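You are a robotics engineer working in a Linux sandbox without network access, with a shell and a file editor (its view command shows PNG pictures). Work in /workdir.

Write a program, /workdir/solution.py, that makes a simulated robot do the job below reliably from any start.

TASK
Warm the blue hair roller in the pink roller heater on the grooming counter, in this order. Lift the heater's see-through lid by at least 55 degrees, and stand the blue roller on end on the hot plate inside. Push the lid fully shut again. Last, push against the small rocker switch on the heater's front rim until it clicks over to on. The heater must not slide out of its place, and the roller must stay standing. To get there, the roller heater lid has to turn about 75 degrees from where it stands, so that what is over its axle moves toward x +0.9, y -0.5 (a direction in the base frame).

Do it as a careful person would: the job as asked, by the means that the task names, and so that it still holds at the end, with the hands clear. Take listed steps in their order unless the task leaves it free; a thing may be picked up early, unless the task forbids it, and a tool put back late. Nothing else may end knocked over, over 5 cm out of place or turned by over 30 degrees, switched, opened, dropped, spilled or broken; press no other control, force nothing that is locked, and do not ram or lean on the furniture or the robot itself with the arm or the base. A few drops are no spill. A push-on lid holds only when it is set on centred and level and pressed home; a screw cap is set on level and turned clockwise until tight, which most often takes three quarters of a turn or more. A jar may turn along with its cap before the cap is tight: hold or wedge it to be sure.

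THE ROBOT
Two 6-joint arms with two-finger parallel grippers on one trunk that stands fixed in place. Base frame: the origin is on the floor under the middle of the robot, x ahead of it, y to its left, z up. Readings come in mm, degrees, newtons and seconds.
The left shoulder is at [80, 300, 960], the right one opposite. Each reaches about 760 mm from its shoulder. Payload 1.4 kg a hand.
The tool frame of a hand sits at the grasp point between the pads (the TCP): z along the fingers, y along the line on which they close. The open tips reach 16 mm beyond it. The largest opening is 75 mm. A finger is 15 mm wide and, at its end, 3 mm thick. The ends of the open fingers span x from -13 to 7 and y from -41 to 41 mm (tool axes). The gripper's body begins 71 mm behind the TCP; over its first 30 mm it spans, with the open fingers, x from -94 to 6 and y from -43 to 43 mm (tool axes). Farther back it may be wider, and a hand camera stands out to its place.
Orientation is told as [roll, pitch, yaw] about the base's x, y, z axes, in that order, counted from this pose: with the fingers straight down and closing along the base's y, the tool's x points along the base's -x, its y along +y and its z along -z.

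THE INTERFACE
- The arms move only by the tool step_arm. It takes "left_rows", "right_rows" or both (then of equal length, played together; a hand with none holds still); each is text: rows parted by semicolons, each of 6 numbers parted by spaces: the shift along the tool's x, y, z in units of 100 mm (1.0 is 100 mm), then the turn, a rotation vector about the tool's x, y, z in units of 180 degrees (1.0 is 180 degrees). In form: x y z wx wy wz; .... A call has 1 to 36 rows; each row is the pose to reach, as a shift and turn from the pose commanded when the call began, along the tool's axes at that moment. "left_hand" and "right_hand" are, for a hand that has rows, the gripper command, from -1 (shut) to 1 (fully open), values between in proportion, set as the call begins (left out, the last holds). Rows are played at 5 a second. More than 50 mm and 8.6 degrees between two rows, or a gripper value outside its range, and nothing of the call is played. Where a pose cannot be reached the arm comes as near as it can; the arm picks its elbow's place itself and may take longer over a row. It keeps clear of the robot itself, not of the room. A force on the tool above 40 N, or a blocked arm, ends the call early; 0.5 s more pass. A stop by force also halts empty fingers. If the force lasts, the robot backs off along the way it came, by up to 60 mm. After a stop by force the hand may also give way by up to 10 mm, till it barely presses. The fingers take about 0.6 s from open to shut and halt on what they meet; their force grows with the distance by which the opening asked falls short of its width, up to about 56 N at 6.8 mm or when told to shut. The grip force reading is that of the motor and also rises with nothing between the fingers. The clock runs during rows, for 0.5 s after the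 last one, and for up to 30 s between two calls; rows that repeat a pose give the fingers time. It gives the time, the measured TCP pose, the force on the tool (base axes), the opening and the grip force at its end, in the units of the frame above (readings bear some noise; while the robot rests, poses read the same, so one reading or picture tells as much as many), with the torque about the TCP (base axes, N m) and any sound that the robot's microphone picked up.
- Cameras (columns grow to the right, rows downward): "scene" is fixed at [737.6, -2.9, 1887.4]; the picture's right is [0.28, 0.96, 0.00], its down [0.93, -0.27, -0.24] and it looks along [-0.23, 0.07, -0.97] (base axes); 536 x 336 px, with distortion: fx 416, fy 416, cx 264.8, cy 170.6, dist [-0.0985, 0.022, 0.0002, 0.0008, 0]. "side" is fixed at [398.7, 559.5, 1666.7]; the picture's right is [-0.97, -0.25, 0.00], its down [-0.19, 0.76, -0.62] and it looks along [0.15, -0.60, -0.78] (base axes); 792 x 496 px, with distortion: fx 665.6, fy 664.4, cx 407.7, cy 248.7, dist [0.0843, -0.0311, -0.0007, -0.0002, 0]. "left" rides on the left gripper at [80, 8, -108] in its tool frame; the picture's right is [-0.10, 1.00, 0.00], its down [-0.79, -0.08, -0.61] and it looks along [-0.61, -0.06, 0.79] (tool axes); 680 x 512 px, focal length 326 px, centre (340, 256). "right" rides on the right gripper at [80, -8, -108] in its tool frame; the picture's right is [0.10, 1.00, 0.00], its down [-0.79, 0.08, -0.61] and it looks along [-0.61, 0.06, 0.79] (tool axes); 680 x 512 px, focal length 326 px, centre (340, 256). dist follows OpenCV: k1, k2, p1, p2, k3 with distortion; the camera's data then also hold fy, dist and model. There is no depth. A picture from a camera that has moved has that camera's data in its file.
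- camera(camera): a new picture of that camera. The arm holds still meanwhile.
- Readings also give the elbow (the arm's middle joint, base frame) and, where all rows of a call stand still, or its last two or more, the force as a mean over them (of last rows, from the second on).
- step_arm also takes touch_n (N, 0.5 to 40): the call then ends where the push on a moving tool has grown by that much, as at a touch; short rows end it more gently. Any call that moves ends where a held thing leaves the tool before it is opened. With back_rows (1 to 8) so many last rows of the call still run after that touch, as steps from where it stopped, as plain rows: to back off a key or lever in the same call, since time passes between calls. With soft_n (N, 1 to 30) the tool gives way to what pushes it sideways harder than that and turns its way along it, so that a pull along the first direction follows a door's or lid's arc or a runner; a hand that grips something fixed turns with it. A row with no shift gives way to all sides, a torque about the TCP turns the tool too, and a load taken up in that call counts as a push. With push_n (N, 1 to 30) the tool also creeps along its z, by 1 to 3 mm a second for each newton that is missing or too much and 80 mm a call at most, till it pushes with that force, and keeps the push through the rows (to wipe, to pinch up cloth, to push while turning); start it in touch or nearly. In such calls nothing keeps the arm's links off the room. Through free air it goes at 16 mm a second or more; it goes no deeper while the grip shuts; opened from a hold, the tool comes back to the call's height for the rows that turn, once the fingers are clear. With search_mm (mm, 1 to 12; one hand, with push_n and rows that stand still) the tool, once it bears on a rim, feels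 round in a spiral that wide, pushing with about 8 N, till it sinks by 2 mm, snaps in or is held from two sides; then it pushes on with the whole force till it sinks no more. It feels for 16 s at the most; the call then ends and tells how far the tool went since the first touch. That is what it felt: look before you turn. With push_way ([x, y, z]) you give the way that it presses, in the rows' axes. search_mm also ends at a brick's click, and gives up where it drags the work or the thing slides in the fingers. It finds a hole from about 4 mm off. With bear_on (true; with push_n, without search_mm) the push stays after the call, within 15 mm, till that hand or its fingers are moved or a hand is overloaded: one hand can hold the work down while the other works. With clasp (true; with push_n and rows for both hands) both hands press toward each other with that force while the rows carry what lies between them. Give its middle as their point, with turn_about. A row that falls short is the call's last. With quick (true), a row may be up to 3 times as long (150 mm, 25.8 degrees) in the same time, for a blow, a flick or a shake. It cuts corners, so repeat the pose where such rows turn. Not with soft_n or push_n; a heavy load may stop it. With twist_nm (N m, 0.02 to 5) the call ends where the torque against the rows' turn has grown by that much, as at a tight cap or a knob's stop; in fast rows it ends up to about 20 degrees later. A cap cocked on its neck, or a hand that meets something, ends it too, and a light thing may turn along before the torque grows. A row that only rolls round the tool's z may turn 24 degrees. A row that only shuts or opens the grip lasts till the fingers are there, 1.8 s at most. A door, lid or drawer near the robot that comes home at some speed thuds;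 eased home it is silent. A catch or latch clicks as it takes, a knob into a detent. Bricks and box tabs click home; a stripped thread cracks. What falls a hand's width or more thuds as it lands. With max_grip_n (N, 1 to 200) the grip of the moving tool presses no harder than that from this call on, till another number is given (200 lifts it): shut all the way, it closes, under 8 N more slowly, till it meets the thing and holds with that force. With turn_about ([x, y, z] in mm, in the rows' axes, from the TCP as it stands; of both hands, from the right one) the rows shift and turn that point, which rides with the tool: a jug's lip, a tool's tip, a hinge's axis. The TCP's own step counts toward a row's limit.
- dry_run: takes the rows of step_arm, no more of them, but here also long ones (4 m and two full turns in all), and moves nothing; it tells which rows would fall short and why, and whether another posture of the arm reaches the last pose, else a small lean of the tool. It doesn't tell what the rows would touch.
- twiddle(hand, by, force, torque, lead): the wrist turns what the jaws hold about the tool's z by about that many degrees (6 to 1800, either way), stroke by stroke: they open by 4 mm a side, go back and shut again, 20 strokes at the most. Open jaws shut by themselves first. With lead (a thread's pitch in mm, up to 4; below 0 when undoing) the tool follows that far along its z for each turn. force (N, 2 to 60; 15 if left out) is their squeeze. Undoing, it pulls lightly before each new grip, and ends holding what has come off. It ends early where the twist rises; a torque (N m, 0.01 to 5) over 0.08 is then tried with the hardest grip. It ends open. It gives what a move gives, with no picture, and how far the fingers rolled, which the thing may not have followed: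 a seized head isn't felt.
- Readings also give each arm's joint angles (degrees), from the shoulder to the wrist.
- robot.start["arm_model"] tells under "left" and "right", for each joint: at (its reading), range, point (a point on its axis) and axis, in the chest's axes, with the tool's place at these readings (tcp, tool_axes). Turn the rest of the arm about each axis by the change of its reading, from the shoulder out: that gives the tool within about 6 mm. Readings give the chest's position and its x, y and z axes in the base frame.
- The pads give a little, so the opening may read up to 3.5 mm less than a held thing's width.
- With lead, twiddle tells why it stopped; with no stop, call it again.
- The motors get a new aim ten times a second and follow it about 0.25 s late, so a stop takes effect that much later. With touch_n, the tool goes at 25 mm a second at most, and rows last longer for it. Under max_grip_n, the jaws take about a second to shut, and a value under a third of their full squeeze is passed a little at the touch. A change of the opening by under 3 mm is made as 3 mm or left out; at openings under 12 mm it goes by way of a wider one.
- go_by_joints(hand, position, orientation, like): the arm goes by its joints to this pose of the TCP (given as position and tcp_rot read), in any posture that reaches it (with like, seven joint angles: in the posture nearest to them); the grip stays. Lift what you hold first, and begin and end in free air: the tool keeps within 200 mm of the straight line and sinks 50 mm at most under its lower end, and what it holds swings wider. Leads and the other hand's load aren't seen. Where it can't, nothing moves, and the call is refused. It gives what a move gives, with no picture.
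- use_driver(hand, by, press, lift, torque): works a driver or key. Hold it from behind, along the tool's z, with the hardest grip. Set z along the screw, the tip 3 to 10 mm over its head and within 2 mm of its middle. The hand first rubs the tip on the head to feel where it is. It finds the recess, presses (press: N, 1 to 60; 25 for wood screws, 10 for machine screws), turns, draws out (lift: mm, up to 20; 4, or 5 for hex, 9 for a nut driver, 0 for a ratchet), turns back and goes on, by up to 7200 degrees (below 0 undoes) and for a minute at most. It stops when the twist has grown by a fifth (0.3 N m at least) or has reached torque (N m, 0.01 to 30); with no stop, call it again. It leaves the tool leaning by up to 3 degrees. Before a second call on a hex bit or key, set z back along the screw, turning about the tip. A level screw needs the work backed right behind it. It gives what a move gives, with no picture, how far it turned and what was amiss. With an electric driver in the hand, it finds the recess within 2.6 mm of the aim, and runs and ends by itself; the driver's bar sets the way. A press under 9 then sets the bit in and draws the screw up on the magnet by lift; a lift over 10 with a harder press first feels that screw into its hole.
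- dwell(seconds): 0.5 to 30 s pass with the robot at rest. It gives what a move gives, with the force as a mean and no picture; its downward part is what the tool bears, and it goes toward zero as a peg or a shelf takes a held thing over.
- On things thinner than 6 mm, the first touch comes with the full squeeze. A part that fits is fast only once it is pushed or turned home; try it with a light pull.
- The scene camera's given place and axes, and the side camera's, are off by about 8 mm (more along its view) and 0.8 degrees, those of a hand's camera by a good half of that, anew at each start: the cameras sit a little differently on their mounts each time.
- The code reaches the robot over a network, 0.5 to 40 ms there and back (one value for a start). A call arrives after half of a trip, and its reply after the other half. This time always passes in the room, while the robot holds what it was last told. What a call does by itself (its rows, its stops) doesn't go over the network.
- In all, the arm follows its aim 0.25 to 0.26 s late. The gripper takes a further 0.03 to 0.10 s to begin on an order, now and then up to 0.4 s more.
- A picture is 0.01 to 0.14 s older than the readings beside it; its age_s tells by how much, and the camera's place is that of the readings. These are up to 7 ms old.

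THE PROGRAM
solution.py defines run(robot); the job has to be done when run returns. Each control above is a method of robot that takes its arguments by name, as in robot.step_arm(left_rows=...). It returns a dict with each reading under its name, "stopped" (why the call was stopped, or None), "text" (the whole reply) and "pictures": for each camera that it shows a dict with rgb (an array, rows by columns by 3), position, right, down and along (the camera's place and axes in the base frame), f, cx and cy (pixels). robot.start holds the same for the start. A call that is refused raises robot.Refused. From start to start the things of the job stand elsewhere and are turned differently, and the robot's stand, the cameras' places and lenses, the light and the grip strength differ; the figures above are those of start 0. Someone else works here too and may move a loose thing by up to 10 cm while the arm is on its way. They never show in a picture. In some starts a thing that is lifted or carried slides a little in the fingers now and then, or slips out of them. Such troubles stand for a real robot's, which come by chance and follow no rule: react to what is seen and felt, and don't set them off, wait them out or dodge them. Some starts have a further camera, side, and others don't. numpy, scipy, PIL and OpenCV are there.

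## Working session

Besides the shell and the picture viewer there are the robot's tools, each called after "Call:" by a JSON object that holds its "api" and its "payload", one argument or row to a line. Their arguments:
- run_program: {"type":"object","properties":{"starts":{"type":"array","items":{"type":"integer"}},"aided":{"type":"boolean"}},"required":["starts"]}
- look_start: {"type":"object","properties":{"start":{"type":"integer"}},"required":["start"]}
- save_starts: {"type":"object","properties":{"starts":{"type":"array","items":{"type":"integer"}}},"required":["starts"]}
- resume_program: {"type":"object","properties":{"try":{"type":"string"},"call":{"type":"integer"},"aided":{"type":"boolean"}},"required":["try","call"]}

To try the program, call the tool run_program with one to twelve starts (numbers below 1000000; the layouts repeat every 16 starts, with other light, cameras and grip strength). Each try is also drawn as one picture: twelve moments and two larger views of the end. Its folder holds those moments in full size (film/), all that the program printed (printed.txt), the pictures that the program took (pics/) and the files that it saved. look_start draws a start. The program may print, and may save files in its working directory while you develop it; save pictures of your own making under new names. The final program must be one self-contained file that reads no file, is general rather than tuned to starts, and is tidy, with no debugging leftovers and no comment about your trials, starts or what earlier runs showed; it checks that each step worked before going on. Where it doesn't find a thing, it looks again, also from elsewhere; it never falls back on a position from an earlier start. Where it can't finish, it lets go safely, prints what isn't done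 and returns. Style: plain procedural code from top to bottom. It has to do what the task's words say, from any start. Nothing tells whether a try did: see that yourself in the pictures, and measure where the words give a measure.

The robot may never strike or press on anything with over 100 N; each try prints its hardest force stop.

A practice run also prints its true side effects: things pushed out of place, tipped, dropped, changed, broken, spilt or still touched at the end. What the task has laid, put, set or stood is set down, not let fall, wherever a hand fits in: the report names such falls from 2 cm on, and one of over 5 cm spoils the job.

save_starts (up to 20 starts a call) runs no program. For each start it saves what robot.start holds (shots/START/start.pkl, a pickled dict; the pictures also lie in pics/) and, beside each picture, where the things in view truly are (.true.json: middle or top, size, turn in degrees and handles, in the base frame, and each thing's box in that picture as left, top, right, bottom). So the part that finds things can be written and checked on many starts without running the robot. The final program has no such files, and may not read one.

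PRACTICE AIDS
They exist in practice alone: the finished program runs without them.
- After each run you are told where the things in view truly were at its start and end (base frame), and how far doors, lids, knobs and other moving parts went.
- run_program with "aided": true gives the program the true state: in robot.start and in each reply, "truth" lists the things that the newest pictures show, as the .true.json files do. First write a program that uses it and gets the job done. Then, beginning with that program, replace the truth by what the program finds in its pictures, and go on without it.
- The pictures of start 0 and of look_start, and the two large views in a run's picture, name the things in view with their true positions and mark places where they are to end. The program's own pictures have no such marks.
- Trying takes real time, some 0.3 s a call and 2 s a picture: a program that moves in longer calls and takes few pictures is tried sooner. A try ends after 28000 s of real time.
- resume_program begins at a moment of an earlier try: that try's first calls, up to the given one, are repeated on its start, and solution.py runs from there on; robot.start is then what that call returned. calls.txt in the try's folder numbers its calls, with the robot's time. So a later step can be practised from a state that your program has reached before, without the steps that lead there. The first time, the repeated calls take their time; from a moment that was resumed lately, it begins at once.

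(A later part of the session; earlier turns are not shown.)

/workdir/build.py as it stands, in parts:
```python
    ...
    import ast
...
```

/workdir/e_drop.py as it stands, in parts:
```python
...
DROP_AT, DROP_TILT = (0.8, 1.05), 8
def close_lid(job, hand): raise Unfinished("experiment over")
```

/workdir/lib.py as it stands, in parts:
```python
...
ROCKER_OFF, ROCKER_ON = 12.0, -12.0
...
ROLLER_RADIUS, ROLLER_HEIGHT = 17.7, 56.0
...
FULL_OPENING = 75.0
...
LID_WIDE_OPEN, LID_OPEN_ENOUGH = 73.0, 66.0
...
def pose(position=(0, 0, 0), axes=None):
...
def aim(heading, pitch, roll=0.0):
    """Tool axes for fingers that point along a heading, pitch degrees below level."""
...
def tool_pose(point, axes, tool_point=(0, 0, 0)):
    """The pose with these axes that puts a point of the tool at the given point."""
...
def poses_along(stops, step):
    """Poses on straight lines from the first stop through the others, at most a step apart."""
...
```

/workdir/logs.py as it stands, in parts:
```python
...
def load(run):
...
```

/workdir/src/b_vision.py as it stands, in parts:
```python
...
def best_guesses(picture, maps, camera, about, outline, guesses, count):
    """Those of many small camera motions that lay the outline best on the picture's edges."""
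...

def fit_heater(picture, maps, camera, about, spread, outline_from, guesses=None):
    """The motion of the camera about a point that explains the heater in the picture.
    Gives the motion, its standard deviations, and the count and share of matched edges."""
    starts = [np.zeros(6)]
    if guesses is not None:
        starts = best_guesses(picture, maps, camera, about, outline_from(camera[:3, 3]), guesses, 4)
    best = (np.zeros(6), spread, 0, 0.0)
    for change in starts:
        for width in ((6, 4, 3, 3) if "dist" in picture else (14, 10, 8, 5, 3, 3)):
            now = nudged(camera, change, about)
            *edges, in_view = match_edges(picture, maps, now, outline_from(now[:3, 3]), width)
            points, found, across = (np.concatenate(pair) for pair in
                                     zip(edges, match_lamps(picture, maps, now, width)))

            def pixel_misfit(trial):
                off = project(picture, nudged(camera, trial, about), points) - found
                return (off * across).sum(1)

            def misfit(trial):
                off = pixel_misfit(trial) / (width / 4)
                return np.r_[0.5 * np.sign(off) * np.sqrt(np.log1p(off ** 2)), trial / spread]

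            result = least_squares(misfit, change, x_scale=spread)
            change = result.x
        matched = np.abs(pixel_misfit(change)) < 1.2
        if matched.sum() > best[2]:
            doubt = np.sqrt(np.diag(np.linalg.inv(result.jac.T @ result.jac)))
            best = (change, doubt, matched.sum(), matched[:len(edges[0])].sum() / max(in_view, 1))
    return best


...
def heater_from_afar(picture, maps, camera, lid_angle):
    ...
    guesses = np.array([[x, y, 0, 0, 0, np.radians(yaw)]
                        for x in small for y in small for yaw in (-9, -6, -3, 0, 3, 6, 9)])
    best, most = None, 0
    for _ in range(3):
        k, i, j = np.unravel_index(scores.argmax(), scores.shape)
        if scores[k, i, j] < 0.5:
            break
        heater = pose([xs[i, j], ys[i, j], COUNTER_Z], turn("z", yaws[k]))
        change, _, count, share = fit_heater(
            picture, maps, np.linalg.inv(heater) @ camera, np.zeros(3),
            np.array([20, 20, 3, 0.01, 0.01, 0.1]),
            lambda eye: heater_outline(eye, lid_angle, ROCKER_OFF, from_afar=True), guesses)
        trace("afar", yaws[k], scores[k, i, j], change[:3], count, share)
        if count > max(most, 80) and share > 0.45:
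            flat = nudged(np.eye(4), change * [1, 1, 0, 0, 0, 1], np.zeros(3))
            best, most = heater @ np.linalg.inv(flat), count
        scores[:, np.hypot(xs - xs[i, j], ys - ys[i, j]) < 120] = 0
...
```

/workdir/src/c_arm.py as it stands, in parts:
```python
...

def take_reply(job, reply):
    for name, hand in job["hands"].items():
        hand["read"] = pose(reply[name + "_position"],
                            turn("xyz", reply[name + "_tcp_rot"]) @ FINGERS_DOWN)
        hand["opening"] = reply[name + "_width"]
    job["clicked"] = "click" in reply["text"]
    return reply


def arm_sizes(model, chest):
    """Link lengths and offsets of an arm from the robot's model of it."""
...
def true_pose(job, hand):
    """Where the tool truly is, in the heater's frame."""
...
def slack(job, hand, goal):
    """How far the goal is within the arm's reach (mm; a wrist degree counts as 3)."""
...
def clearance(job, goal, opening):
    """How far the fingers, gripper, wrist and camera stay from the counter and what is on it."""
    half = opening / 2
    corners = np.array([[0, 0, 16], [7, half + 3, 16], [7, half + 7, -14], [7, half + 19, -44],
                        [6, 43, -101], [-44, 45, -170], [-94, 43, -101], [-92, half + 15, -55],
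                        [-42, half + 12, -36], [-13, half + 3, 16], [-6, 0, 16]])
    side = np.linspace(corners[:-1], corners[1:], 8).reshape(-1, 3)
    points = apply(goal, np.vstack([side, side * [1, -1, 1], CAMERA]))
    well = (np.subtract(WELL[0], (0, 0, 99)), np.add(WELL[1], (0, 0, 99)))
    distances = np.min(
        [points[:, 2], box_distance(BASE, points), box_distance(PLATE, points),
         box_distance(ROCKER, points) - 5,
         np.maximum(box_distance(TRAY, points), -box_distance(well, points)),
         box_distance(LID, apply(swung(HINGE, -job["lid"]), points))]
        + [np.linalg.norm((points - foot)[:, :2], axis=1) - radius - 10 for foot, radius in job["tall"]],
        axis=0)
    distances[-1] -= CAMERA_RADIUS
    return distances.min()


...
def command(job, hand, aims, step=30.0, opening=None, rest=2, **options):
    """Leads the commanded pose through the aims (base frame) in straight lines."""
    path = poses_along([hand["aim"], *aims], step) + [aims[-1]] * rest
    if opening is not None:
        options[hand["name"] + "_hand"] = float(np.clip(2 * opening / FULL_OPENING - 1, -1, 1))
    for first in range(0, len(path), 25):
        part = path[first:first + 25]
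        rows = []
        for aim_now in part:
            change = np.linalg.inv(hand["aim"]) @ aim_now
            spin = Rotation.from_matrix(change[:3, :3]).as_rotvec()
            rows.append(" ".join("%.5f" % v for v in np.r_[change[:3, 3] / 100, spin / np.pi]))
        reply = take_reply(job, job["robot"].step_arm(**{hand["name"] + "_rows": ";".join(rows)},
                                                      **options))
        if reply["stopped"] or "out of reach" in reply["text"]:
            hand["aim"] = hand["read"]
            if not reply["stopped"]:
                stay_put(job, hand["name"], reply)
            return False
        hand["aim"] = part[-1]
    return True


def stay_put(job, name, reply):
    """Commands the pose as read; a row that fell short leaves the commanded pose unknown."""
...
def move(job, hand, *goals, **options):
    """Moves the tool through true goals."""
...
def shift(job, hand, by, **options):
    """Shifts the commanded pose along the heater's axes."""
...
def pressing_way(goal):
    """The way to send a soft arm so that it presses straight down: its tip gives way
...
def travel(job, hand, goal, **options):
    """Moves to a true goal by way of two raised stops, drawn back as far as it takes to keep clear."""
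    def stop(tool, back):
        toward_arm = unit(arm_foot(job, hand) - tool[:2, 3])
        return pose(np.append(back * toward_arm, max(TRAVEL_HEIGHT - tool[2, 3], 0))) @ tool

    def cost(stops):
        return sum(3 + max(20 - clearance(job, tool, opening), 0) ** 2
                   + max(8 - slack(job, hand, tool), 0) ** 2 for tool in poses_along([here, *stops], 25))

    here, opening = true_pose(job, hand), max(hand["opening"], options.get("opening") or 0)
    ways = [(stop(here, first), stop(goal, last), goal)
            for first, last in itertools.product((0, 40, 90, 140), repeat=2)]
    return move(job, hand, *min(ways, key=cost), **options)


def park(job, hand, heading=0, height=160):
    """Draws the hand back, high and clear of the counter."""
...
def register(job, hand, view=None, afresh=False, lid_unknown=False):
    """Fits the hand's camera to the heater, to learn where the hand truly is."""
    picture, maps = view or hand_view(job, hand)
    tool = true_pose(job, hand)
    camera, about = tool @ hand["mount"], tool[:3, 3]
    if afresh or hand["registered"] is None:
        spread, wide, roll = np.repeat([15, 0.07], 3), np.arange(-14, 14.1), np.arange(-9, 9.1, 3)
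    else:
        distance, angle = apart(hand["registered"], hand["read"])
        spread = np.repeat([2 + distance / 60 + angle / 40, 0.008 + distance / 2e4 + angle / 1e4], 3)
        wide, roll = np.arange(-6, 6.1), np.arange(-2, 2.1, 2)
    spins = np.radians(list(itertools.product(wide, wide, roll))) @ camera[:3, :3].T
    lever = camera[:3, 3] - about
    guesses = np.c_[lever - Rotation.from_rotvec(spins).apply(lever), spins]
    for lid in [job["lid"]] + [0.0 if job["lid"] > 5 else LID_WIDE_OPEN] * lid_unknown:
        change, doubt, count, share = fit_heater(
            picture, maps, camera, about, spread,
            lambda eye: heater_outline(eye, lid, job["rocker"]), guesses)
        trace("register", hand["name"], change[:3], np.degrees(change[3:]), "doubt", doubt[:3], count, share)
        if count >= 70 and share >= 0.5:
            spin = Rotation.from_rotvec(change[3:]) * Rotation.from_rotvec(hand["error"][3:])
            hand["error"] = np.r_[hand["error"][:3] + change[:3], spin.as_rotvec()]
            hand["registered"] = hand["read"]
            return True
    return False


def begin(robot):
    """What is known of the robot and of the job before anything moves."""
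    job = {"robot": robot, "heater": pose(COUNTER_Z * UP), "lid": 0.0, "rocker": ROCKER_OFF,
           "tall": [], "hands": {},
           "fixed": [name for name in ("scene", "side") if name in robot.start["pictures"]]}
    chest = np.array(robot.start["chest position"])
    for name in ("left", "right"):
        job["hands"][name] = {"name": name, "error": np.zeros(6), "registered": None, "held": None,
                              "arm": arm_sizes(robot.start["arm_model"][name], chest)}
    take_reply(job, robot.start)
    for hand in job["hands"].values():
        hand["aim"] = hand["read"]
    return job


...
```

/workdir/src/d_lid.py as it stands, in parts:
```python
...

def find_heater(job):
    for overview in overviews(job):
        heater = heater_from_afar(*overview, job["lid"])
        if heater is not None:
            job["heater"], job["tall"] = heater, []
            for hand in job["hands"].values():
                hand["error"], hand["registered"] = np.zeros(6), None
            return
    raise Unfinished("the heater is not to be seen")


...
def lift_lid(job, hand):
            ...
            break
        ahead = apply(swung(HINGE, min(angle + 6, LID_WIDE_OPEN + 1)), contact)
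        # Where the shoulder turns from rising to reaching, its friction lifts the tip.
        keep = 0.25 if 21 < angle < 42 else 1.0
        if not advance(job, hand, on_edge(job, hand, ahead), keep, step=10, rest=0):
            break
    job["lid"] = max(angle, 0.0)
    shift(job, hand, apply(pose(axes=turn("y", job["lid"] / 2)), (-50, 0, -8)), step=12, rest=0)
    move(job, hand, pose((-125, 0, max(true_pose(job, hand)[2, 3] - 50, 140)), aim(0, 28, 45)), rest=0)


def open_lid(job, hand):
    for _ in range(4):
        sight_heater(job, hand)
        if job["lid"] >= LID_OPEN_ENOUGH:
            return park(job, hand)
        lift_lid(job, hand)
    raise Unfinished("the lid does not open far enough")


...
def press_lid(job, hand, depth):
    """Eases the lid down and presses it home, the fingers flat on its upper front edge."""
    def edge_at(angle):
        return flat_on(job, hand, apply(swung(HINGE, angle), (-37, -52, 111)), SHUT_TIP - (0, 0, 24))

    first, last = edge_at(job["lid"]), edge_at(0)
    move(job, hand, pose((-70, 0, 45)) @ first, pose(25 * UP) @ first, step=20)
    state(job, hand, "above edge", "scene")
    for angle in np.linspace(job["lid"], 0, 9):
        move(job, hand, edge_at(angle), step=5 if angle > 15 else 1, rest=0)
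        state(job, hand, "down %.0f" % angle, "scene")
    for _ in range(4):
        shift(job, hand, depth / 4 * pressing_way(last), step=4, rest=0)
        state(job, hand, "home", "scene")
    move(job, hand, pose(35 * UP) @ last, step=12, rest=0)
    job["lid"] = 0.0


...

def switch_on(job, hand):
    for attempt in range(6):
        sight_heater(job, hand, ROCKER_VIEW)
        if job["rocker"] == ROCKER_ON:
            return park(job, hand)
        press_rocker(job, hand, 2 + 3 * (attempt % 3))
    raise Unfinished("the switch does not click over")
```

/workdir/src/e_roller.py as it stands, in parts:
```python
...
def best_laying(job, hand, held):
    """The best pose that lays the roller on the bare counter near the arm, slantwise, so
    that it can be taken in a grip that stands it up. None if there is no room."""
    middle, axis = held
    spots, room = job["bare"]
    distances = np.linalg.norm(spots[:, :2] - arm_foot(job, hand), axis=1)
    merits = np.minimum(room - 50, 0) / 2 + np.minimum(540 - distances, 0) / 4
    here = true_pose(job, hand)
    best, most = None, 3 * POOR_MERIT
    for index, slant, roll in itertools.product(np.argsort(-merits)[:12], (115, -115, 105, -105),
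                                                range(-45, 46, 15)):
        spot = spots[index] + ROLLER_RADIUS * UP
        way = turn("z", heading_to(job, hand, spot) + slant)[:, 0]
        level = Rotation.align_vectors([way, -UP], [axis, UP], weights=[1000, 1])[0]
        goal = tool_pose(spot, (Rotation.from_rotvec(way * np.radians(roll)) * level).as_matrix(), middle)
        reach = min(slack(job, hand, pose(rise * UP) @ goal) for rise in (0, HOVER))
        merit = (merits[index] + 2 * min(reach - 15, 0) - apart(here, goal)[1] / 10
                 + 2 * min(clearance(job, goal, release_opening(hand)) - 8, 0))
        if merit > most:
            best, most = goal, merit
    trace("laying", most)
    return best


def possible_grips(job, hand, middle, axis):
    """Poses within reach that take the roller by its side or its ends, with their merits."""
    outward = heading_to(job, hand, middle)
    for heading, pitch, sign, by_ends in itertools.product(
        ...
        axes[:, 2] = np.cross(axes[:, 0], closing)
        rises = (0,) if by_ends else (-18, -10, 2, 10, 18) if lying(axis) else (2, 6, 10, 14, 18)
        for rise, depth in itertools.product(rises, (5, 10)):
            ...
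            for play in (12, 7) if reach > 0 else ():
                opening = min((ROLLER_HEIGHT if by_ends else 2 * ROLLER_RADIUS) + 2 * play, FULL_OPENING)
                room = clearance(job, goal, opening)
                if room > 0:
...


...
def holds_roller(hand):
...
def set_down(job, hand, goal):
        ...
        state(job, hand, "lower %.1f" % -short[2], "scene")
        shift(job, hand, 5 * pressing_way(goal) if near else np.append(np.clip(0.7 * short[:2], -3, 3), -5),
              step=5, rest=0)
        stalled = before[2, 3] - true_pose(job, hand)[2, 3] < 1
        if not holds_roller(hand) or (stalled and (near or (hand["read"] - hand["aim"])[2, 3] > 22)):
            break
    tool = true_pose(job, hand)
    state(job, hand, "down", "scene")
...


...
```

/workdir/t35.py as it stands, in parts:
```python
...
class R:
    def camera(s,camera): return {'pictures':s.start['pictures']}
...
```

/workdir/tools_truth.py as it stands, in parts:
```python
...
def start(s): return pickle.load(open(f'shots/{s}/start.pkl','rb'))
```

```bash
cd /workdir && grep -l "down .*\[\[\|down [0-9]* t.*\[[0-9.-]*, [0-9.-]*, \[" runs/*/log.txt | tail -12; for d in $(grep -l "down [0-9]* t.*w 0.0 \[" runs/*/log.txt | tail -4); do echo $d; grep -E "\] (down [0-9]+|home) |thud" $d | sed -E 's/ lag.* F / F /' | cut -c1-130 | tail -11; done
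```

```text
runs/008_start1/log.txt
runs/008_start5/log.txt
runs/012_start3/log.txt
runs/012_start4/log.txt
runs/012_start6/log.txt
runs/012_start7/log.txt
runs/012_start8/log.txt
runs/012_start9/log.txt
runs/012_start6/log.txt
[120] down 22 t 121.2 tcp [0.7, -49.9, 150.3] F [7.6, 1.6, 1.2] w 0.0 [17.0, -12.0, [717.0, 107.0, 882.0], -120.0, [679.0, 44.0, 9
[122] down 18 t 122.3 tcp [-5.9, -50.4, 144.1] F [10.4, 1.5, 0.1] w 0.0 [11.7, -12.0, [717.0, 107.0, 882.0], -120.0, [679.0, 44.0,
[124] down 13 t 124.1 tcp [-11.5, -51.3, 135.5] F [5.8, 2.3, 0.3] w 0.0 [5.8, -12.0, [717.0, 107.0, 882.0], -120.0, [679.0, 44.0, 
[125]    >> None ['heard: thud']
[126] down 9 t 125.8 tcp [-17.1, -51.5, 127.1] F [7.7, 0.4, 0.2] w 0.0 [-0.0, -12.0, [717.0, 107.0, 882.0], -120.0, [679.0, 44.0, 
[128] down 4 t 127.5 tcp [-19.7, -51.2, 126.4] F [8.3, 1.6, -0.9] w 0.0 [-0.0, -12.0, [717.0, 107.0, 882.0], -120.0, [679.0, 44.0,
[130] down 0 t 129.3 tcp [-21.4, -50.8, 125.4] F [7.6, 1.0, 1.1] w 0.0 [-0.0, -12.0, [717.0, 107.0, 882.0], -120.0, [679.0, 44.0, 
[132] home t 130.4 tcp [-21.9, -51.2, 124.8] F [6.1, 0.8, 1.8] w 0.0 [-0.0, -12.0, [717.0, 107.0, 882.0], -120.0, [679.0, 44.0, 91
[134] home t 131.6 tcp [-22.9, -51.1, 124.1] F [4.5, 0.6, 1.3] w 0.0 [-0.0, -12.0, [717.0, 107.0, 882.0], -120.0, [679.0, 44.0, 91
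[136] home t 132.7 tcp [-23.1, -51.5, 123.5] F [5.7, -0.1, 3.0] w 0.0 [-0.0, -12.0, [717.0, 107.0, 882.0], -120.0, [679.0, 44.0, 9
[138] home t 133.9 tcp [-24.0, -51.2, 122.9] F [2.1, 0.1, 3.3] w 0.0 [-0.0, -12.0, [717.0, 107.0, 882.0], -120.0, [679.0, 44.0, 91
runs/012_start7/log.txt
[116] down 21 t 119.2 tcp [-0.7, -52.2, 147.9] F [9.3, 0.5, 0.0] w 0.0 [14.7, -12.0, [717.0, 57.0, 882.0], -120.0, [687.0, -5.0, 9
[118] down 17 t 120.2 tcp [-7.6, -52.0, 140.0] F [12.1, 2.2, 0.5] w 0.0 [8.4, -12.0, [717.0, 57.0, 882.0], -120.0, [687.0, -5.0, 9
[120] down 13 t 121.8 tcp [-13.6, -51.7, 131.7] F [8.5, 1.2, 0.3] w 0.0 [2.8, -12.0, [717.0, 57.0, 882.0], -120.0, [687.0, -5.0, 9
[121]    >> None ['heard: thud']
[122] down 8 t 123.4 tcp [-17.5, -51.8, 127.3] F [7.0, 0.4, 0.1] w 0.0 [-0.0, -12.0, [717.0, 57.0, 882.0], -120.0, [687.0, -5.0, 9
[124] down 4 t 125.0 tcp [-18.9, -51.4, 126.6] F [6.4, 0.0, 0.7] w 0.0 [-0.0, -12.0, [717.0, 57.0, 882.0], -120.0, [687.0, -5.0, 9
[126] down 0 t 126.6 tcp [-22.3, -51.7, 125.9] F [6.6, 0.1, 2.0] w 0.0 [-0.0, -12.0, [717.0, 57.0, 882.0], -120.0, [687.0, -5.0, 9
[128] home t 127.8 tcp [-22.1, -52.2, 125.1] F [6.1, -0.6, 1.7] w 0.0 [-0.0, -12.0, [717.0, 57.0, 882.0], -120.0, [687.0, -5.0, 91
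[130] home t 128.9 tcp [-22.3, -52.2, 124.6] F [6.7, 0.7, 1.3] w 0.0 [-0.0, -12.0, [717.0, 57.0, 882.0], -120.0, [687.0, -5.0, 917
[132] home t 130.1 tcp [-23.2, -52.5, 123.8] F [4.5, 0.5, 2.7] w 0.0 [-0.0, -12.0, [717.0, 57.0, 882.0], -120.0, [687.0, -5.0, 917
[134] home t 131.3 tcp [-23.7, -51.9, 123.0] F [4.1, 0.9, 3.3] w 0.0 [-0.0, -12.0, [717.0, 57.0, 882.0], -120.0, [687.0, -5.0, 917
runs/012_start8/log.txt
[120] down 25 t 125.3 tcp [4.5, -49.3, 156.5] F [10.9, 1.9, 0.7] w 0.0 [21.2, -12.0, [667.0, 157.0, 882.0], -120.0, [634.0, 89.0, 
[122] down 20 t 126.5 tcp [-3.6, -51.0, 148.7] F [9.6, 1.3, 0.6] w 0.0 [16.7, -12.0, [667.0, 157.0, 882.0], -120.0, [634.0, 89.0, 
[124] down 15 t 128.2 tcp [-10.0, -51.6, 140.1] F [5.6, 0.5, -0.4] w 0.0 [11.0, -12.0, [667.0, 157.0, 882.0], -120.0, [634.0, 89.0
[126] down 10 t 129.9 tcp [-15.6, -51.5, 131.5] F [8.0, -0.5, -0.4] w 0.0 [5.1, -12.0, [667.0, 157.0, 882.0], -120.0, [634.0, 89.0
[127]    >> None ['heard: thud']
[128] down 5 t 131.6 tcp [-21.2, -51.5, 123.0] F [7.7, 0.9, 0.2] w 0.0 [-0.0, -12.0, [667.0, 157.0, 882.0], -120.0, [634.0, 89.0, 
[130] down 0 t 133.4 tcp [-22.3, -51.0, 121.8] F [3.5, 0.3, 0.4] w 0.0 [-0.0, -12.0, [667.0, 157.0, 882.0], -120.0, [634.0, 89.0, 
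[132] home t 134.5 tcp [-22.9, -50.8, 121.2] F [4.2, 0.2, 2.9] w 0.0 [-0.0, -12.0, [667.0, 157.0, 882.0], -120.0, [634.0, 89.0, 91
[134] home t 135.6 tcp [-23.9, -50.9, 120.6] F [0.2, -0.3, 3.3] w 0.0 [-0.0, -12.0, [667.0, 157.0, 882.0], -120.0, [634.0, 89.0, 9
[136] home t 136.7 tcp [-24.6, -51.1, 120.0] F [3.1, 0.4, 2.7] w 0.0 [-0.0, -12.0, [667.0, 157.0, 882.0], -120.0, [634.0, 89.0, 91
[138] home t 137.8 tcp [-26.0, -51.2, 119.4] F [0.7, -0.8, 4.3] w 0.0 [-0.0, -12.0, [667.0, 157.0, 882.0], -120.0, [634.0, 89.0, 9
runs/012_start9/log.txt
[127] down 27 t 130.8 tcp [7.8, -49.4, 158.0] F [5.8, 0.7, -0.9] w 0.0 [22.4, -12.0, [717.0, 107.0, 882.0], -120.0, [696.0, 49.0, 
[129] down 22 t 132.0 tcp [0.5, -50.6, 150.9] F [11.4, 1.4, 1.2] w 0.0 [18.3, -12.0, [717.0, 107.0, 882.0], -120.0, [696.0, 49.0, 
[131] down 18 t 133.2 tcp [-5.1, -50.8, 143.9] F [6.9, 0.4, 0.3] w 0.0 [13.9, -12.0, [717.0, 107.0, 882.0], -120.0, [696.0, 49.0, 
[133] down 14 t 135.0 tcp [-11.4, -51.6, 135.9] F [9.0, 1.7, 0.8] w 0.0 [8.2, -12.0, [717.0, 107.0, 882.0], -120.0, [696.0, 49.0, 
[135] down 9 t 136.8 tcp [-18.1, -52.3, 125.7] F [5.9, 0.3, 0.3] w 0.0 [1.4, -12.0, [717.0, 107.0, 882.0], -120.0, [696.0, 49.0, 9
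[137] down 4 t 138.6 tcp [-20.8, -52.2, 122.5] F [5.6, 0.4, -0.1] w 0.0 [-0.0, -12.0, [717.0, 107.0, 882.0], -120.0, [696.0, 49.0,
[139] down 0 t 140.3 tcp [-21.7, -51.9, 121.4] F [5.6, 0.0, 0.8] w 0.0 [-0.0, -12.0, [717.0, 107.0, 882.0], -120.0, [696.0, 49.0, 
[141] home t 141.5 tcp [-22.8, -51.6, 121.0] F [5.6, 0.1, 1.2] w 0.0 [-0.0, -12.0, [717.0, 107.0, 882.0], -120.0, [696.0, 49.0, 91
[143] home t 142.7 tcp [-23.2, -51.0, 120.5] F [4.0, 0.0, 1.0] w 0.0 [-0.0, -12.0, [717.0, 107.0, 882.0], -120.0, [696.0, 49.0, 91
[145] home t 143.9 tcp [-24.0, -51.3, 119.6] F [4.4, 0.1, 2.9] w 0.0 [-0.0, -12.0, [717.0, 107.0, 882.0], -120.0, [696.0, 49.0, 91
[147] home t 145.1 tcp [-24.7, -51.4, 118.9] F [4.1, 0.4, 1.3] w 0.0 [-0.0, -12.0, [717.0, 107.0, 882.0], -120.0, [696.0, 49.0, 91
```

```bash
cd /workdir && python3 - <<'E'
p='src/b_vision.py'; s=open(p).read()
def rep(a,b):
    global s
    assert s.count(a)==1,(s.count(a),a)
    s=s.replace(a,b)
rep('''    Gives the motion, its standard deviations, and the count and share of matched edges."""''','''    Gives the motion, and the count and share of matched edges."""''')
rep('''    best = (np.zeros(6), spread, 0, 0.0)
''','''    best = (np.zeros(6), 0, 0.0)
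''')
rep('''            result = least_squares(misfit, change, x_scale=spread)
            change = result.x
''','''            change = least_squares(misfit, change, x_scale=spread).x
''')
rep('''        if matched.sum() > best[2]:
            doubt = np.sqrt(np.diag(np.linalg.inv(result.jac.T @ result.jac)))
            best = (change, doubt, matched.sum(), matched[:len(edges[0])].sum() / max(in_view, 1))
''','''        if matched.sum() > best[1]:
            best = (change, matched.sum(), matched[:len(edges[0])].sum() / max(in_view, 1))
''')
rep('''def fit_heater(picture, maps, camera, about, spread, outline_from, guesses=None):''','''def fit_heater(picture, maps, camera, about, spread, outline_from, guesses):''')
rep('''    starts = [np.zeros(6)]
    if guesses is not None:
        starts = best_guesses(picture, maps, camera, about, outline_from(camera[:3, 3]), guesses, 4)
''','')
rep('''    for change in starts:
''','''    for change in best_guesses(picture, maps, camera, about, outline_from(camera[:3, 3]), guesses, 4):
''')
rep("change, _, count, share = fit_heater(","change, count, share = fit_heater(")
open(p,'w').write(s)
p='src/c_arm.py'; s=open(p).read()
rep("change, doubt, count, share = fit_heater(","change, count, share = fit_heater(")
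rep('''"doubt", doubt[:3], count''','''count''')
open(p,'w').write(s)
p='src/d_lid.py'; s=open(p).read()
rep("step=5 if angle > 15 else 1, rest=0","step=5 if angle > 15 else 0.5, rest=0")
open(p,'w').write(s)
E
cat > e_nofix.py <<'E'

_b2 = begin
def begin(robot):
    job = _b2(robot); job["fixed"] = []; return job
E
python3 build.py e_nofix.py; python3 -m pyflakes --version; python3 -m pycodestyle --version
```

```text
python3.13: No module named pyflakes
python3.13: No module named pycodestyle
```

Call:
{"api": "run_program", "payload": {
  "starts": [42,45,47],
  "aided": true
}}

```text
start 42: the program ran to its end; ended at 203 s after 130 calls; force stops 0; side effects: none; picture: runs/026_start42/film.png
truly, at the start (base frame, mm): roller heater lid middle [683.0, 148.0, 950.0], turned to -0.0 degrees (shut 0.0, open 95.0); blue hair roller middle [613.0, -133.0, 878.0], turned 106.0 degrees; roller heater hot plate top [684.0, 148.0, 889.0], turned -120.0 degrees; roller heater switch middle [569.0, 116.0, 889.0], turned to -12.0 degrees (shut -12.0, open 12.0); comb middle [524.0, -140.0, 852.0], turned -98.0 degrees; orange flannel middle [595.0, -421.0, 853.0], its own corners [[464.0, -334.0, 853.0], [506.0, -548.0, 853.0], [722.0, -506.0, 853.0], [680.0, -292.0, 853.0]], 100% lying open; roller heater middle [667.0, 158.0, 882.0], turned -120.0 degrees; electric toothbrush middle [694.0, -200.0, 958.0], turned -90.0 degrees; hair dryer middle [727.0, 490.0, 889.0], turned -90.0 degrees; pink bath sponge middle [574.0, -620.0, 870.0]; grooming counter top drawer middle [640.0, 0.0, 709.0], slid to 0.0 (shut 0.0, open 336.0)
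truly, at the end (base frame, mm): roller heater lid middle [683.0, 148.0, 950.0], turned to -0.0 degrees (shut 0.0, open 95.0); blue hair roller middle [634.0, 86.0, 917.0], turned 122.0 degrees; roller heater hot plate top [684.0, 148.0, 889.0], turned -120.0 degrees; roller heater switch middle [568.0, 117.0, 889.0], turned to 12.0 degrees (shut -12.0, open 12.0); comb middle [524.0, -140.0, 852.0], turned -98.0 degrees; orange flannel middle [595.0, -421.0, 853.0], its own corners [[464.0, -334.0, 853.0], [506.0, -548.0, 853.0], [722.0, -506.0, 853.0], [680.0, -292.0, 853.0]], 100% lying open; electric toothbrush middle [694.0, -200.0, 958.0], turned -90.0 degrees; roller heater middle [667.0, 158.0, 882.0], turned -120.0 degrees; hair dryer middle [727.0, 490.0, 889.0], turned -90.0 degrees; pink bath sponge middle [574.0, -620.0, 870.0]; hand soap pump head middle [821.0, -450.0, 1004.0], slid to -0.0 (shut 0.0, open 16.0)
truly, parts that move: roller heater lid turns from 0 (shut) to 95 (open) degrees: -0 at the start, -0 to 74.4 on the way, -0 at the end; roller heater switch turns from -12 (shut) to 12 (open) degrees: -12 at the start, -12 to 12 on the way, 12 at the end; grooming counter top drawer slides from 0 (shut) to 336 (open) mm: 0 at the start, 0 to 0 on the way, 0 at the end; hand soap pump head slides from 0 (shut) to 16 (open) mm: -0 at the start, -0 to -0 on the way, -0 at the end; hair dryer switch slides from 0 (shut) to 20 (open) mm: 0 at the start, 0 to 0 on the way, 0 at the end; counter power point second switch turns from -12 (shut) to 12 (open) degrees: 12 at the start, 12 to 12 on the way, 12 at the end; counter power point third switch turns from -12 (shut) to 12 (open) degrees: 12 at the start, 12 to 12 on the way, 12 at the end; counter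 power point first switch turns from -12 (shut) to 12 (open) degrees: 12 at the start, 12 to 12 on the way, 12 at the end

start 45: the program ran to its end; ended at 200 s after 124 calls; force stops 0; side effects: none; picture: runs/026_start45/film.png
truly, at the start (base frame, mm): roller heater lid middle [733.0, 48.0, 950.0], turned to -0.0 degrees (shut 0.0, open 95.0); blue hair roller middle [672.0, -276.0, 878.0], turned 118.0 degrees; roller heater hot plate top [734.0, 48.0, 889.0], turned -120.0 degrees; roller heater switch middle [619.0, 16.0, 889.0], turned to -12.0 degrees (shut -12.0, open 12.0); comb middle [574.0, -240.0, 852.0], turned -98.0 degrees; orange flannel middle [645.0, -521.0, 853.0], its own corners [[514.0, -434.0, 853.0], [556.0, -648.0, 853.0], [772.0, -606.0, 853.0], [730.0, -392.0, 853.0]], 100% lying open; hair dryer middle [777.0, 390.0, 889.0], turned -90.0 degrees; electric toothbrush middle [744.0, -300.0, 958.0], turned -90.0 degrees; grooming counter top drawer middle [690.0, -100.0, 709.0], slid to 0.0 (shut 0.0, open 336.0); roller heater middle [717.0, 58.0, 882.0], turned -120.0 degrees
truly, at the end (base frame, mm): roller heater lid middle [733.0, 48.0, 950.0], turned to -0.0 degrees (shut 0.0, open 95.0); blue hair roller middle [689.0, -3.0, 917.0], turned 142.0 degrees; roller heater hot plate top [734.0, 48.0, 889.0], turned -120.0 degrees; roller heater switch middle [618.0, 17.0, 889.0], turned to 12.0 degrees (shut -12.0, open 12.0); comb middle [574.0, -240.0, 852.0], turned -98.0 degrees; hair dryer middle [777.0, 390.0, 889.0], turned -90.0 degrees; electric toothbrush middle [744.0, -300.0, 958.0], turned -90.0 degrees; orange flannel middle [645.0, -521.0, 853.0], its own corners [[514.0, -434.0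, 853.0], [556.0, -648.0, 853.0], [772.0, -606.0, 853.0], [730.0, -392.0, 853.0]], 100% lying open; roller heater middle [717.0, 58.0, 882.0], turned -120.0 degrees
truly, parts that move: roller heater lid turns from 0 (shut) to 95 (open) degrees: -0 at the start, -0 to 74.2 on the way, -0 at the end; roller heater switch turns from -12 (shut) to 12 (open) degrees: -12 at the start, -12 to 12 on the way, 12 at the end; grooming counter top drawer slides from 0 (shut) to 336 (open) mm: 0 at the start, 0 to 0 on the way, 0 at the end; counter power point first switch turns from -12 (shut) to 12 (open) degrees: 12 at the start, 12 to 12 on the way, 12 at the end; counter power point second switch turns from -12 (shut) to 12 (open) degrees: 12 at the start, 12 to 12 on the way, 12 at the end; counter power point third switch turns from -12 (shut) to 12 (open) degrees: 12 at the start, 12 to 12 on the way, 12 at the end; counter power point fourth switch turns from -12 (shut) to 12 (open) degrees: -12 at the start, -12 to -12 on the way, -12 at the end; hand soap pump head slides from 0 (shut) to 16 (open) mm: -0 at the start, -0 to -0 on the way, -0 at the end

start 47: the program ran to its end; ended at 206 s after 134 calls; force stops 0; side effects: none; picture: runs/026_start47/film.png
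truly, at the start (base frame, mm): roller heater lid middle [683.0, 148.0, 950.0], turned to -0.0 degrees (shut 0.0, open 95.0); blue hair roller middle [645.0, -106.0, 878.0], turned 151.0 degrees; roller heater hot plate top [684.0, 148.0, 889.0], turned -120.0 degrees; roller heater switch middle [569.0, 116.0, 889.0], turned to -12.0 degrees (shut -12.0, open 12.0); comb middle [524.0, -140.0, 852.0], turned -98.0 degrees; orange flannel middle [595.0, -421.0, 853.0], its own corners [[464.0, -334.0, 853.0], [506.0, -548.0, 853.0], [722.0, -506.0, 853.0], [680.0, -292.0, 853.0]], 100% lying open; roller heater middle [667.0, 158.0, 882.0], turned -120.0 degrees; electric toothbrush middle [694.0, -200.0, 958.0], turned -90.0 degrees; hair dryer middle [727.0, 490.0, 889.0], turned -90.0 degrees; hair dryer switch middle [724.0, 442.0, 904.0], slid to 0.0 (shut 0.0, open 20.0); pink bath sponge middle [574.0, -620.0, 870.0]; grooming counter top drawer middle [640.0, 0.0, 709.0], slid to 0.0 (shut 0.0, open 336.0)
truly, at the end (base frame, mm): roller heater lid middle [683.0, 148.0, 950.0], turned to -0.0 degrees (shut 0.0, open 95.0); blue hair roller middle [640.0, 94.0, 917.0], turned 166.0 degrees; roller heater hot plate top [684.0, 147.0, 889.0], turned -120.0 degrees; roller heater switch middle [567.0, 117.0, 889.0], turned to 12.0 degrees (shut -12.0, open 12.0); comb middle [524.0, -140.0, 852.0], turned -98.0 degrees; orange flannel middle [595.0, -421.0, 853.0], its own corners [[464.0, -334.0, 853.0], [506.0, -548.0, 853.0], [722.0, -506.0, 853.0], [680.0, -292.0, 853.0]], 100% lying open; electric toothbrush middle [694.0, -200.0, 958.0], turned -90.0 degrees; roller heater middle [667.0, 157.0, 882.0], turned -120.0 degrees; hair dryer middle [727.0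, 490.0, 889.0], turned -90.0 degrees; hair dryer switch middle [724.0, 442.0, 904.0], slid to 0.0 (shut 0.0, open 20.0); pink bath sponge middle [574.0, -620.0, 870.0]; hand soap pump head middle [821.0, -450.0, 1004.0], slid to -0.0 (shut 0.0, open 16.0)
truly, parts that move: roller heater lid turns from 0 (shut) to 95 (open) degrees: -0 at the start, -0 to 74.6 on the way, -0 at the end; roller heater switch turns from -12 (shut) to 12 (open) degrees: -12 at the start, -12 to 12 on the way, 12 at the end; hair dryer switch slides from 0 (shut) to 20 (open) mm: 0 at the start, 0 to 0 on the way, 0 at the end; grooming counter top drawer slides from 0 (shut) to 336 (open) mm: 0 at the start, 0 to 0 on the way, 0 at the end; hand soap pump head slides from 0 (shut) to 16 (open) mm: -0 at the start, -0 to -0 on the way, -0 at the end; counter power point second switch turns from -12 (shut) to 12 (open) degrees: 12 at the start, 12 to 12 on the way, 12 at the end; counter power point third switch turns from -12 (shut) to 12 (open) degrees: 12 at the start, 12 to 12 on the way, 12 at the end; counter power point first switch turns from -12 (shut) to 12 (open) degrees: 12 at the start, 12 to 12 on the way, 12 at the end
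```

```bash
cd /workdir && grep -c thud runs/026_*/log.txt; for d in runs/026_*; do echo $d; grep -E "\] (down [0-9]+|home) |>>" $d/log.txt | sed -E 's/ lag.* F / F /' | cut -c1-110 | tail -10; done; python3 build.py final /tmp/f.py; awk 'length>105{print FILENAME": "FNR": "length}' /tmp/f.py; wc /tmp/f.py
python3 - <<'E'
import ast,collections
src=open('/tmp/f.py').read(); t=ast.parse(src)
loads=collections.Counter(n.id for n in ast.walk(t) if isinstance(n,ast.Name) and isinstance(n.ctx,ast.Load))
for n in t.body:
    if isinstance(n,ast.FunctionDef) and not loads[n.name]: print('unused fn',n.name)
    if isinstance(n,ast.Assign):
        for m in ast.walk(n):
            if isinstance(m,ast.Name) and isinstance(m.ctx,ast.Store) and not loads[m.id]: print('unused const',m.id)
    if isinstance(n,ast.FunctionDef):
        L={m.id for m in ast.walk(n) if isinstance(m,ast.Name) and isinstance(m.ctx,ast.Load)}
        S={m.id for m in ast.walk(n) if isinstance(m,ast.Name) and isinstance(m.ctx,ast.Store)}|{a.arg for m in ast.walk(n) if isinstance(m,ast.arguments) for a in m.args}
        if S-L-{'_'}: print(n.name,'unused',S-L-{'_'})
E
```

```text
runs/026_start42/log.txt:0
runs/026_start45/log.txt:0
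runs/026_start47/log.txt:0
runs/026_start42
[93] down 19 t 144.9 tcp [-4.2, -50.5, 148.6] F [6.3, 0.2, 0.3] w 0.0 [13.7, -12.0, [7.0, -78.0, 67.0], 0]
[94] down 14 t 149.8 tcp [-10.5, -49.7, 139.7] F [8.5, 1.3, 0.7] w 0.0 [6.9, -12.0, [7.0, -78.0, 67.0], 0]
[95] down 10 t 154.8 tcp [-16.8, -48.9, 129.8] F [5.3, 0.1, -0.2] w 0.0 [-0.0, -12.0, [7.0, -78.0, 67.0], 0]
[96] down 5 t 159.7 tcp [-19.3, -48.8, 128.9] F [5.0, -0.4, -0.1] w 0.0 [-0.0, -12.0, [7.0, -78.0, 67.0], 0]
[97] down 0 t 164.7 tcp [-21.2, -48.8, 128.3] F [4.1, 0.9, 0.5] w 0.0 [-0.0, -12.0, [7.0, -78.0, 67.0], 0]
[98] home t 165.8 tcp [-22.4, -48.8, 127.4] F [4.5, -0.0, 1.6] w 0.0 [-0.0, -12.0, [7.0, -78.0, 67.0], 0]
[99] home t 166.9 tcp [-23.3, -49.3, 126.7] F [2.1, -0.8, 3.9] w 0.0 [-0.0, -12.0, [7.0, -78.0, 67.0], 0]
[100] home t 168.1 tcp [-24.9, -49.8, 126.0] F [1.4, 0.5, 3.3] w 0.0 [-0.0, -12.0, [7.0, -78.0, 67.0], 0]
[101] home t 169.2 tcp [-26.4, -49.6, 125.2] F [0.1, -0.9, 4.5] w 0.0 [-0.0, -12.0, [7.0, -78.0, 67.0], 0]
[126]    >> None ['heard: click']
runs/026_start45
[94] down 17 t 148.3 tcp [-6.4, -51.6, 141.6] F [13.1, 2.1, 0.1] w 0.0 [7.5, -12.0, [6.0, -66.0, 67.0], 0]
[95] down 13 t 152.8 tcp [-13.1, -50.1, 132.1] F [7.0, 1.1, -1.0] w 0.0 [0.7, -12.0, [6.0, -66.0, 67.0], 0]
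[96] down 8 t 157.4 tcp [-17.4, -50.9, 130.3] F [4.2, 0.1, -0.7] w 0.0 [-0.0, -12.0, [6.0, -66.0, 67.0], 0]
[97] down 4 t 161.9 tcp [-19.5, -50.7, 129.8] F [6.4, 0.0, 0.9] w 0.0 [-0.0, -12.0, [6.0, -66.0, 67.0], 0]
[98] down 0 t 166.5 tcp [-21.6, -50.6, 129.1] F [5.8, 1.0, 0.2] w 0.0 [-0.0, -12.0, [6.0, -66.0, 67.0], 0]
[99] home t 167.6 tcp [-22.5, -50.3, 128.6] F [6.9, 0.3, 1.5] w 0.0 [-0.0, -12.0, [6.0, -66.0, 67.0], 0]
[100] home t 168.8 tcp [-22.7, -51.4, 127.7] F [6.5, 0.8, 2.6] w 0.0 [-0.0, -12.0, [6.0, -66.0, 67.0], 0]
[101] home t 169.9 tcp [-24.2, -51.6, 126.9] F [6.2, 1.1, 3.2] w 0.0 [-0.0, -12.0, [6.0, -66.0, 67.0], 0]
[102] home t 171.1 tcp [-25.5, -50.9, 126.1] F [-2.2, -0.0, 2.5] w 0.0 [-0.0, -12.0, [6.0, -66.0, 67.0], 0]
[120]    >> None ['heard: click']
runs/026_start47
[100] down 20 t 148.8 tcp [-2.4, -50.6, 149.7] F [6.3, 0.3, 0.8] w 0.0 [15.4, -12.0, [8.0, -68.0, 67.0], 0]
[101] down 15 t 154.0 tcp [-10.1, -51.1, 140.0] F [5.1, 0.4, -0.4] w 0.0 [7.9, -12.0, [8.0, -68.0, 67.0], 0]
[102] down 10 t 159.1 tcp [-16.4, -51.3, 131.4] F [5.0, -0.7, -0.1] w 0.0 [1.8, -12.0, [8.0, -68.0, 67.0], 0]
[103] down 5 t 164.2 tcp [-19.2, -51.3, 127.9] F [-0.4, 0.0, 0.1] w 0.0 [-0.0, -12.0, [8.0, -68.0, 67.0], 0]
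[104] down 0 t 169.4 tcp [-21.1, -50.3, 127.3] F [3.3, 0.1, 0.5] w 0.0 [-0.0, -12.0, [8.0, -68.0, 67.0], 0]
[105] home t 170.5 tcp [-21.9, -50.5, 126.7] F [3.1, 0.9, 1.4] w 0.0 [-0.0, -12.0, [8.0, -68.0, 67.0], 0]
[106] home t 171.6 tcp [-23.1, -50.3, 125.9] F [2.2, -0.4, 2.7] w 0.0 [-0.0, -12.0, [8.0, -68.0, 67.0], 0]
[107] home t 172.8 tcp [-24.2, -50.3, 125.3] F [1.2, -0.9, 5.5] w 0.0 [-0.0, -12.0, [8.0, -68.0, 67.0], 0]
[108] home t 173.9 tcp [-25.4, -50.7, 124.7] F [1.0, -0.9, 4.2] w 0.0 [-0.0, -12.0, [8.0, -68.0, 67.0], 0]
[130]    >> None ['heard: click']
/tmp/f.py: 1105: 106
/tmp/f.py: 1296: 108
 1408  8071 65930 /tmp/f.py
unused fn run
```

```bash
cd /workdir && grep -l "left the tool" runs/*/log.txt; python3 - <<'E'
import pickle,glob
for f in glob.glob('runs/*/log.txt'):
    if 'left the tool' not in open(f).read(): continue
    L=pickle.load(open(f.replace('log.txt','log.pkl'),'rb'))
    for i,e in enumerate(L):
        if 'left the tool' in e[2]['text']:
            print(f,i,e[2]['stopped'])
            for k in range(i-1,i+5):
                r=L[k][2]
                print('   ',k,L[k][0],r.get('t'),r.get('left_width'),r.get('right_width'),r.get('left_position'),r.get('right_position'))
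E
```

```text
runs/017_start5/log.txt
runs/025_start1/log.txt
runs/025_start1/log.txt 83 stopped in row 6 (left hand): the held thing left the tool; the commanded pose is now the measured one
    82 camera None None None None None
    83 step_arm 118.6 28.0 0.0 [587.3, 41.8, 961.5] [412.1, -298.0, 1008.7]
    84 camera None None None None None
    85 step_arm 123.2 0.0 0.0 [477.5, 24.1, 871.7] [412.1, -298.0, 1008.7]
    86 step_arm 124.1 0.0 0.0 [477.9, 23.3, 870.9] [412.1, -298.0, 1008.7]
    87 camera None None None None None
runs/017_start5/log.txt 72 stopped in row 6 (right hand): the held thing left the tool; the commanded pose is now the measured one
    71 camera None None None None None
    72 step_arm 107.6 0.0 0.7 [409.3, 302.0, 1009.7] [611.5, -107.4, 917.5]
    73 step_arm 111.2 0.0 0.7 [409.3, 302.0, 1009.7] [413.7, -298.5, 1012.1]
    74 camera None None None None None
    75 step_arm 114.2 0.0 75.1 [409.3, 302.1, 1009.7] [503.4, -47.0, 1005.2]
    76 camera None None None None None
```

```bash
cd /workdir && python3 - <<'E'
def edit(p,pairs):
    s=open(p).read()
    for a,b in pairs:
        assert s.count(a)==1,(s.count(a),a)
        s=s.replace(a,b)
    open(p,'w').write(s)
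edit('src/c_arm.py',[
('''                stay_put(job, hand["name"], reply)
            return False
''','''                stay_put(job, hand["name"], reply)
            elif hand["held"] is not None:
                # Fingers that have lost the roller need a moment to shut.
                take_reply(job, job["robot"].dwell(seconds=1))
            return False
'''),
('''    """Leads the commanded pose through the aims (base frame) in straight lines."""''',
 '''    """Leads the commanded pose through the aims (base frame) in straight lines;
    whether it got to the last one."""'''),
('''    """Moves to a true goal by way of two raised stops, drawn back as far as it takes to keep clear."""''',
 '''    """Moves to a true goal by way of two raised stops, drawn back far enough to keep clear."""'''),
('''        return sum(3 + max(20 - clearance(job, tool, opening), 0) ** 2
                   + max(8 - slack(job, hand, tool), 0) ** 2 for tool in poses_along([here, *stops], 25))
''','''        return sum(3 + max(20 - clearance(job, tool, opening), 0) ** 2
                   + max(8 - slack(job, hand, tool), 0) ** 2
                   for tool in poses_along([here, *stops], 25))
'''),
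('''        + [np.linalg.norm((points - foot)[:, :2], axis=1) - radius - 10 for foot, radius in job["tall"]],
        axis=0)
''','''        + [np.linalg.norm((points - foot)[:, :2], axis=1) - radius - 10
           for foot, radius in job["tall"]], axis=0)
'''),
('''           "tall": [], "hands": {},
''','''           "tall": [], "bare": None, "hands": {},
'''),
('''        job["hands"][name] = {"name": name, "error": np.zeros(6), "registered": None, "held": None,
                              "arm": arm_sizes(robot.start["arm_model"][name], chest)}
''','''        job["hands"][name] = {"name": name, "arm": arm_sizes(robot.start["arm_model"][name], chest),
                              "mount": None, "error": np.zeros(6), "registered": None,
                              "held": None, "taken_at": None}
'''),
('''def take_reply(job, reply):
''','''def take_reply(job, reply):
    """Keeps the readings of a reply."""
'''),
])
edit('src/d_lid.py',[
("step=5 if angle > 15 else 0.5","step=5 if angle > 18 else 0.5"),
('''        if job["lid"] >= LID_OPEN_ENOUGH:
            return park(job, hand)
''','''        if job["lid"] >= LID_OPEN_ENOUGH:
            park(job, hand)
            return
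'''),
('''        if job["rocker"] == ROCKER_ON:
            return park(job, hand)
''','''        if job["rocker"] == ROCKER_ON:
            park(job, hand)
            return
'''),
('''def open_lid(job, hand):
''','''def open_lid(job, hand):
    """Lifts the lid until it is seen to stand wide open."""
'''),
('''def close_lid(job, hand):
''','''def close_lid(job, hand):
    """Draws and presses the lid, firmer each time, until it is seen to be shut."""
'''),
('''def switch_on(job, hand):
''','''def switch_on(job, hand):
    """Presses the rocker until it is seen to stand at on."""
'''),
('''def find_heater(job):
''','''def find_heater(job):
    """Finds the heater in the first overview that shows it."""
'''),
('''    move(job, hand, pose((-125, 0, max(true_pose(job, hand)[2, 3] - 50, 140)), aim(0, 28, 45)), rest=0)
''','''    height = max(true_pose(job, hand)[2, 3] - 50, 140)
    move(job, hand, pose((-125, 0, height), aim(0, 28, 45)), rest=0)
'''),
])
edit('src/e_roller.py',[
('''        shift(job, hand, 5 * pressing_way(goal) if near else np.append(np.clip(0.7 * short[:2], -3, 3), -5),
              step=5, rest=0)
''','''        way = 5 * pressing_way(goal) if near else np.append(np.clip(0.7 * short[:2], -3, 3), -5)
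        shift(job, hand, way, step=5, rest=0)
'''),
('''        if not holds_roller(hand) or (stalled and (near or (hand["read"] - hand["aim"])[2, 3] > 22)):
            break
''','''        pressing = (hand["read"] - hand["aim"])[2, 3] > 22
        if not holds_roller(hand) or (stalled and (near or pressing)):
            break
'''),
('''                opening = min((ROLLER_HEIGHT if by_ends else 2 * ROLLER_RADIUS) + 2 * play, FULL_OPENING)
''','''                opening = min(width + 2 * play, FULL_OPENING)
'''),
('''        rises = (0,) if by_ends''','''        width = ROLLER_HEIGHT if by_ends else 2 * ROLLER_RADIUS
        rises = (0,) if by_ends'''),
('''        goal = tool_pose(spot, (Rotation.from_rotvec(way * np.radians(roll)) * level).as_matrix(), middle)
''','''        rolled = Rotation.from_rotvec(way * np.radians(roll)) * level
        goal = tool_pose(spot, rolled.as_matrix(), middle)
'''),
])
E
python3 build.py final /tmp/f.py; awk 'length>100{print FNR": "length": "$0}' /tmp/f.py; python3 build.py e_drop.py
```

```text
399: 102:     for change in best_guesses(picture, maps, camera, about, outline_from(camera[:3, 3]), guesses, 4):
577: 102:     inner, outer = (np.median(sample(maps["light"], project(picture, camera, face + radius * circle)))
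599: 103:     for border in cv2.findContours(teal.astype(np.uint8), cv2.RETR_EXTERNAL, cv2.CHAIN_APPROX_NONE)[0]:
856: 101:         spread = np.repeat([2 + distance / 60 + angle / 40, 0.008 + distance / 2e4 + angle / 1e4], 3)
1018: 101:         return flat_on(job, hand, apply(swung(HINGE, angle), (-37, -52, 111)), SHUT_TIP - (0, 0, 24))
1077: 103: # ---------------------------------------------------------------- the roller: where to take and put it
1185: 101:             middle, seen_axis, error = fit_roller(picture, maps, camera, border, near, guess, spread)
```

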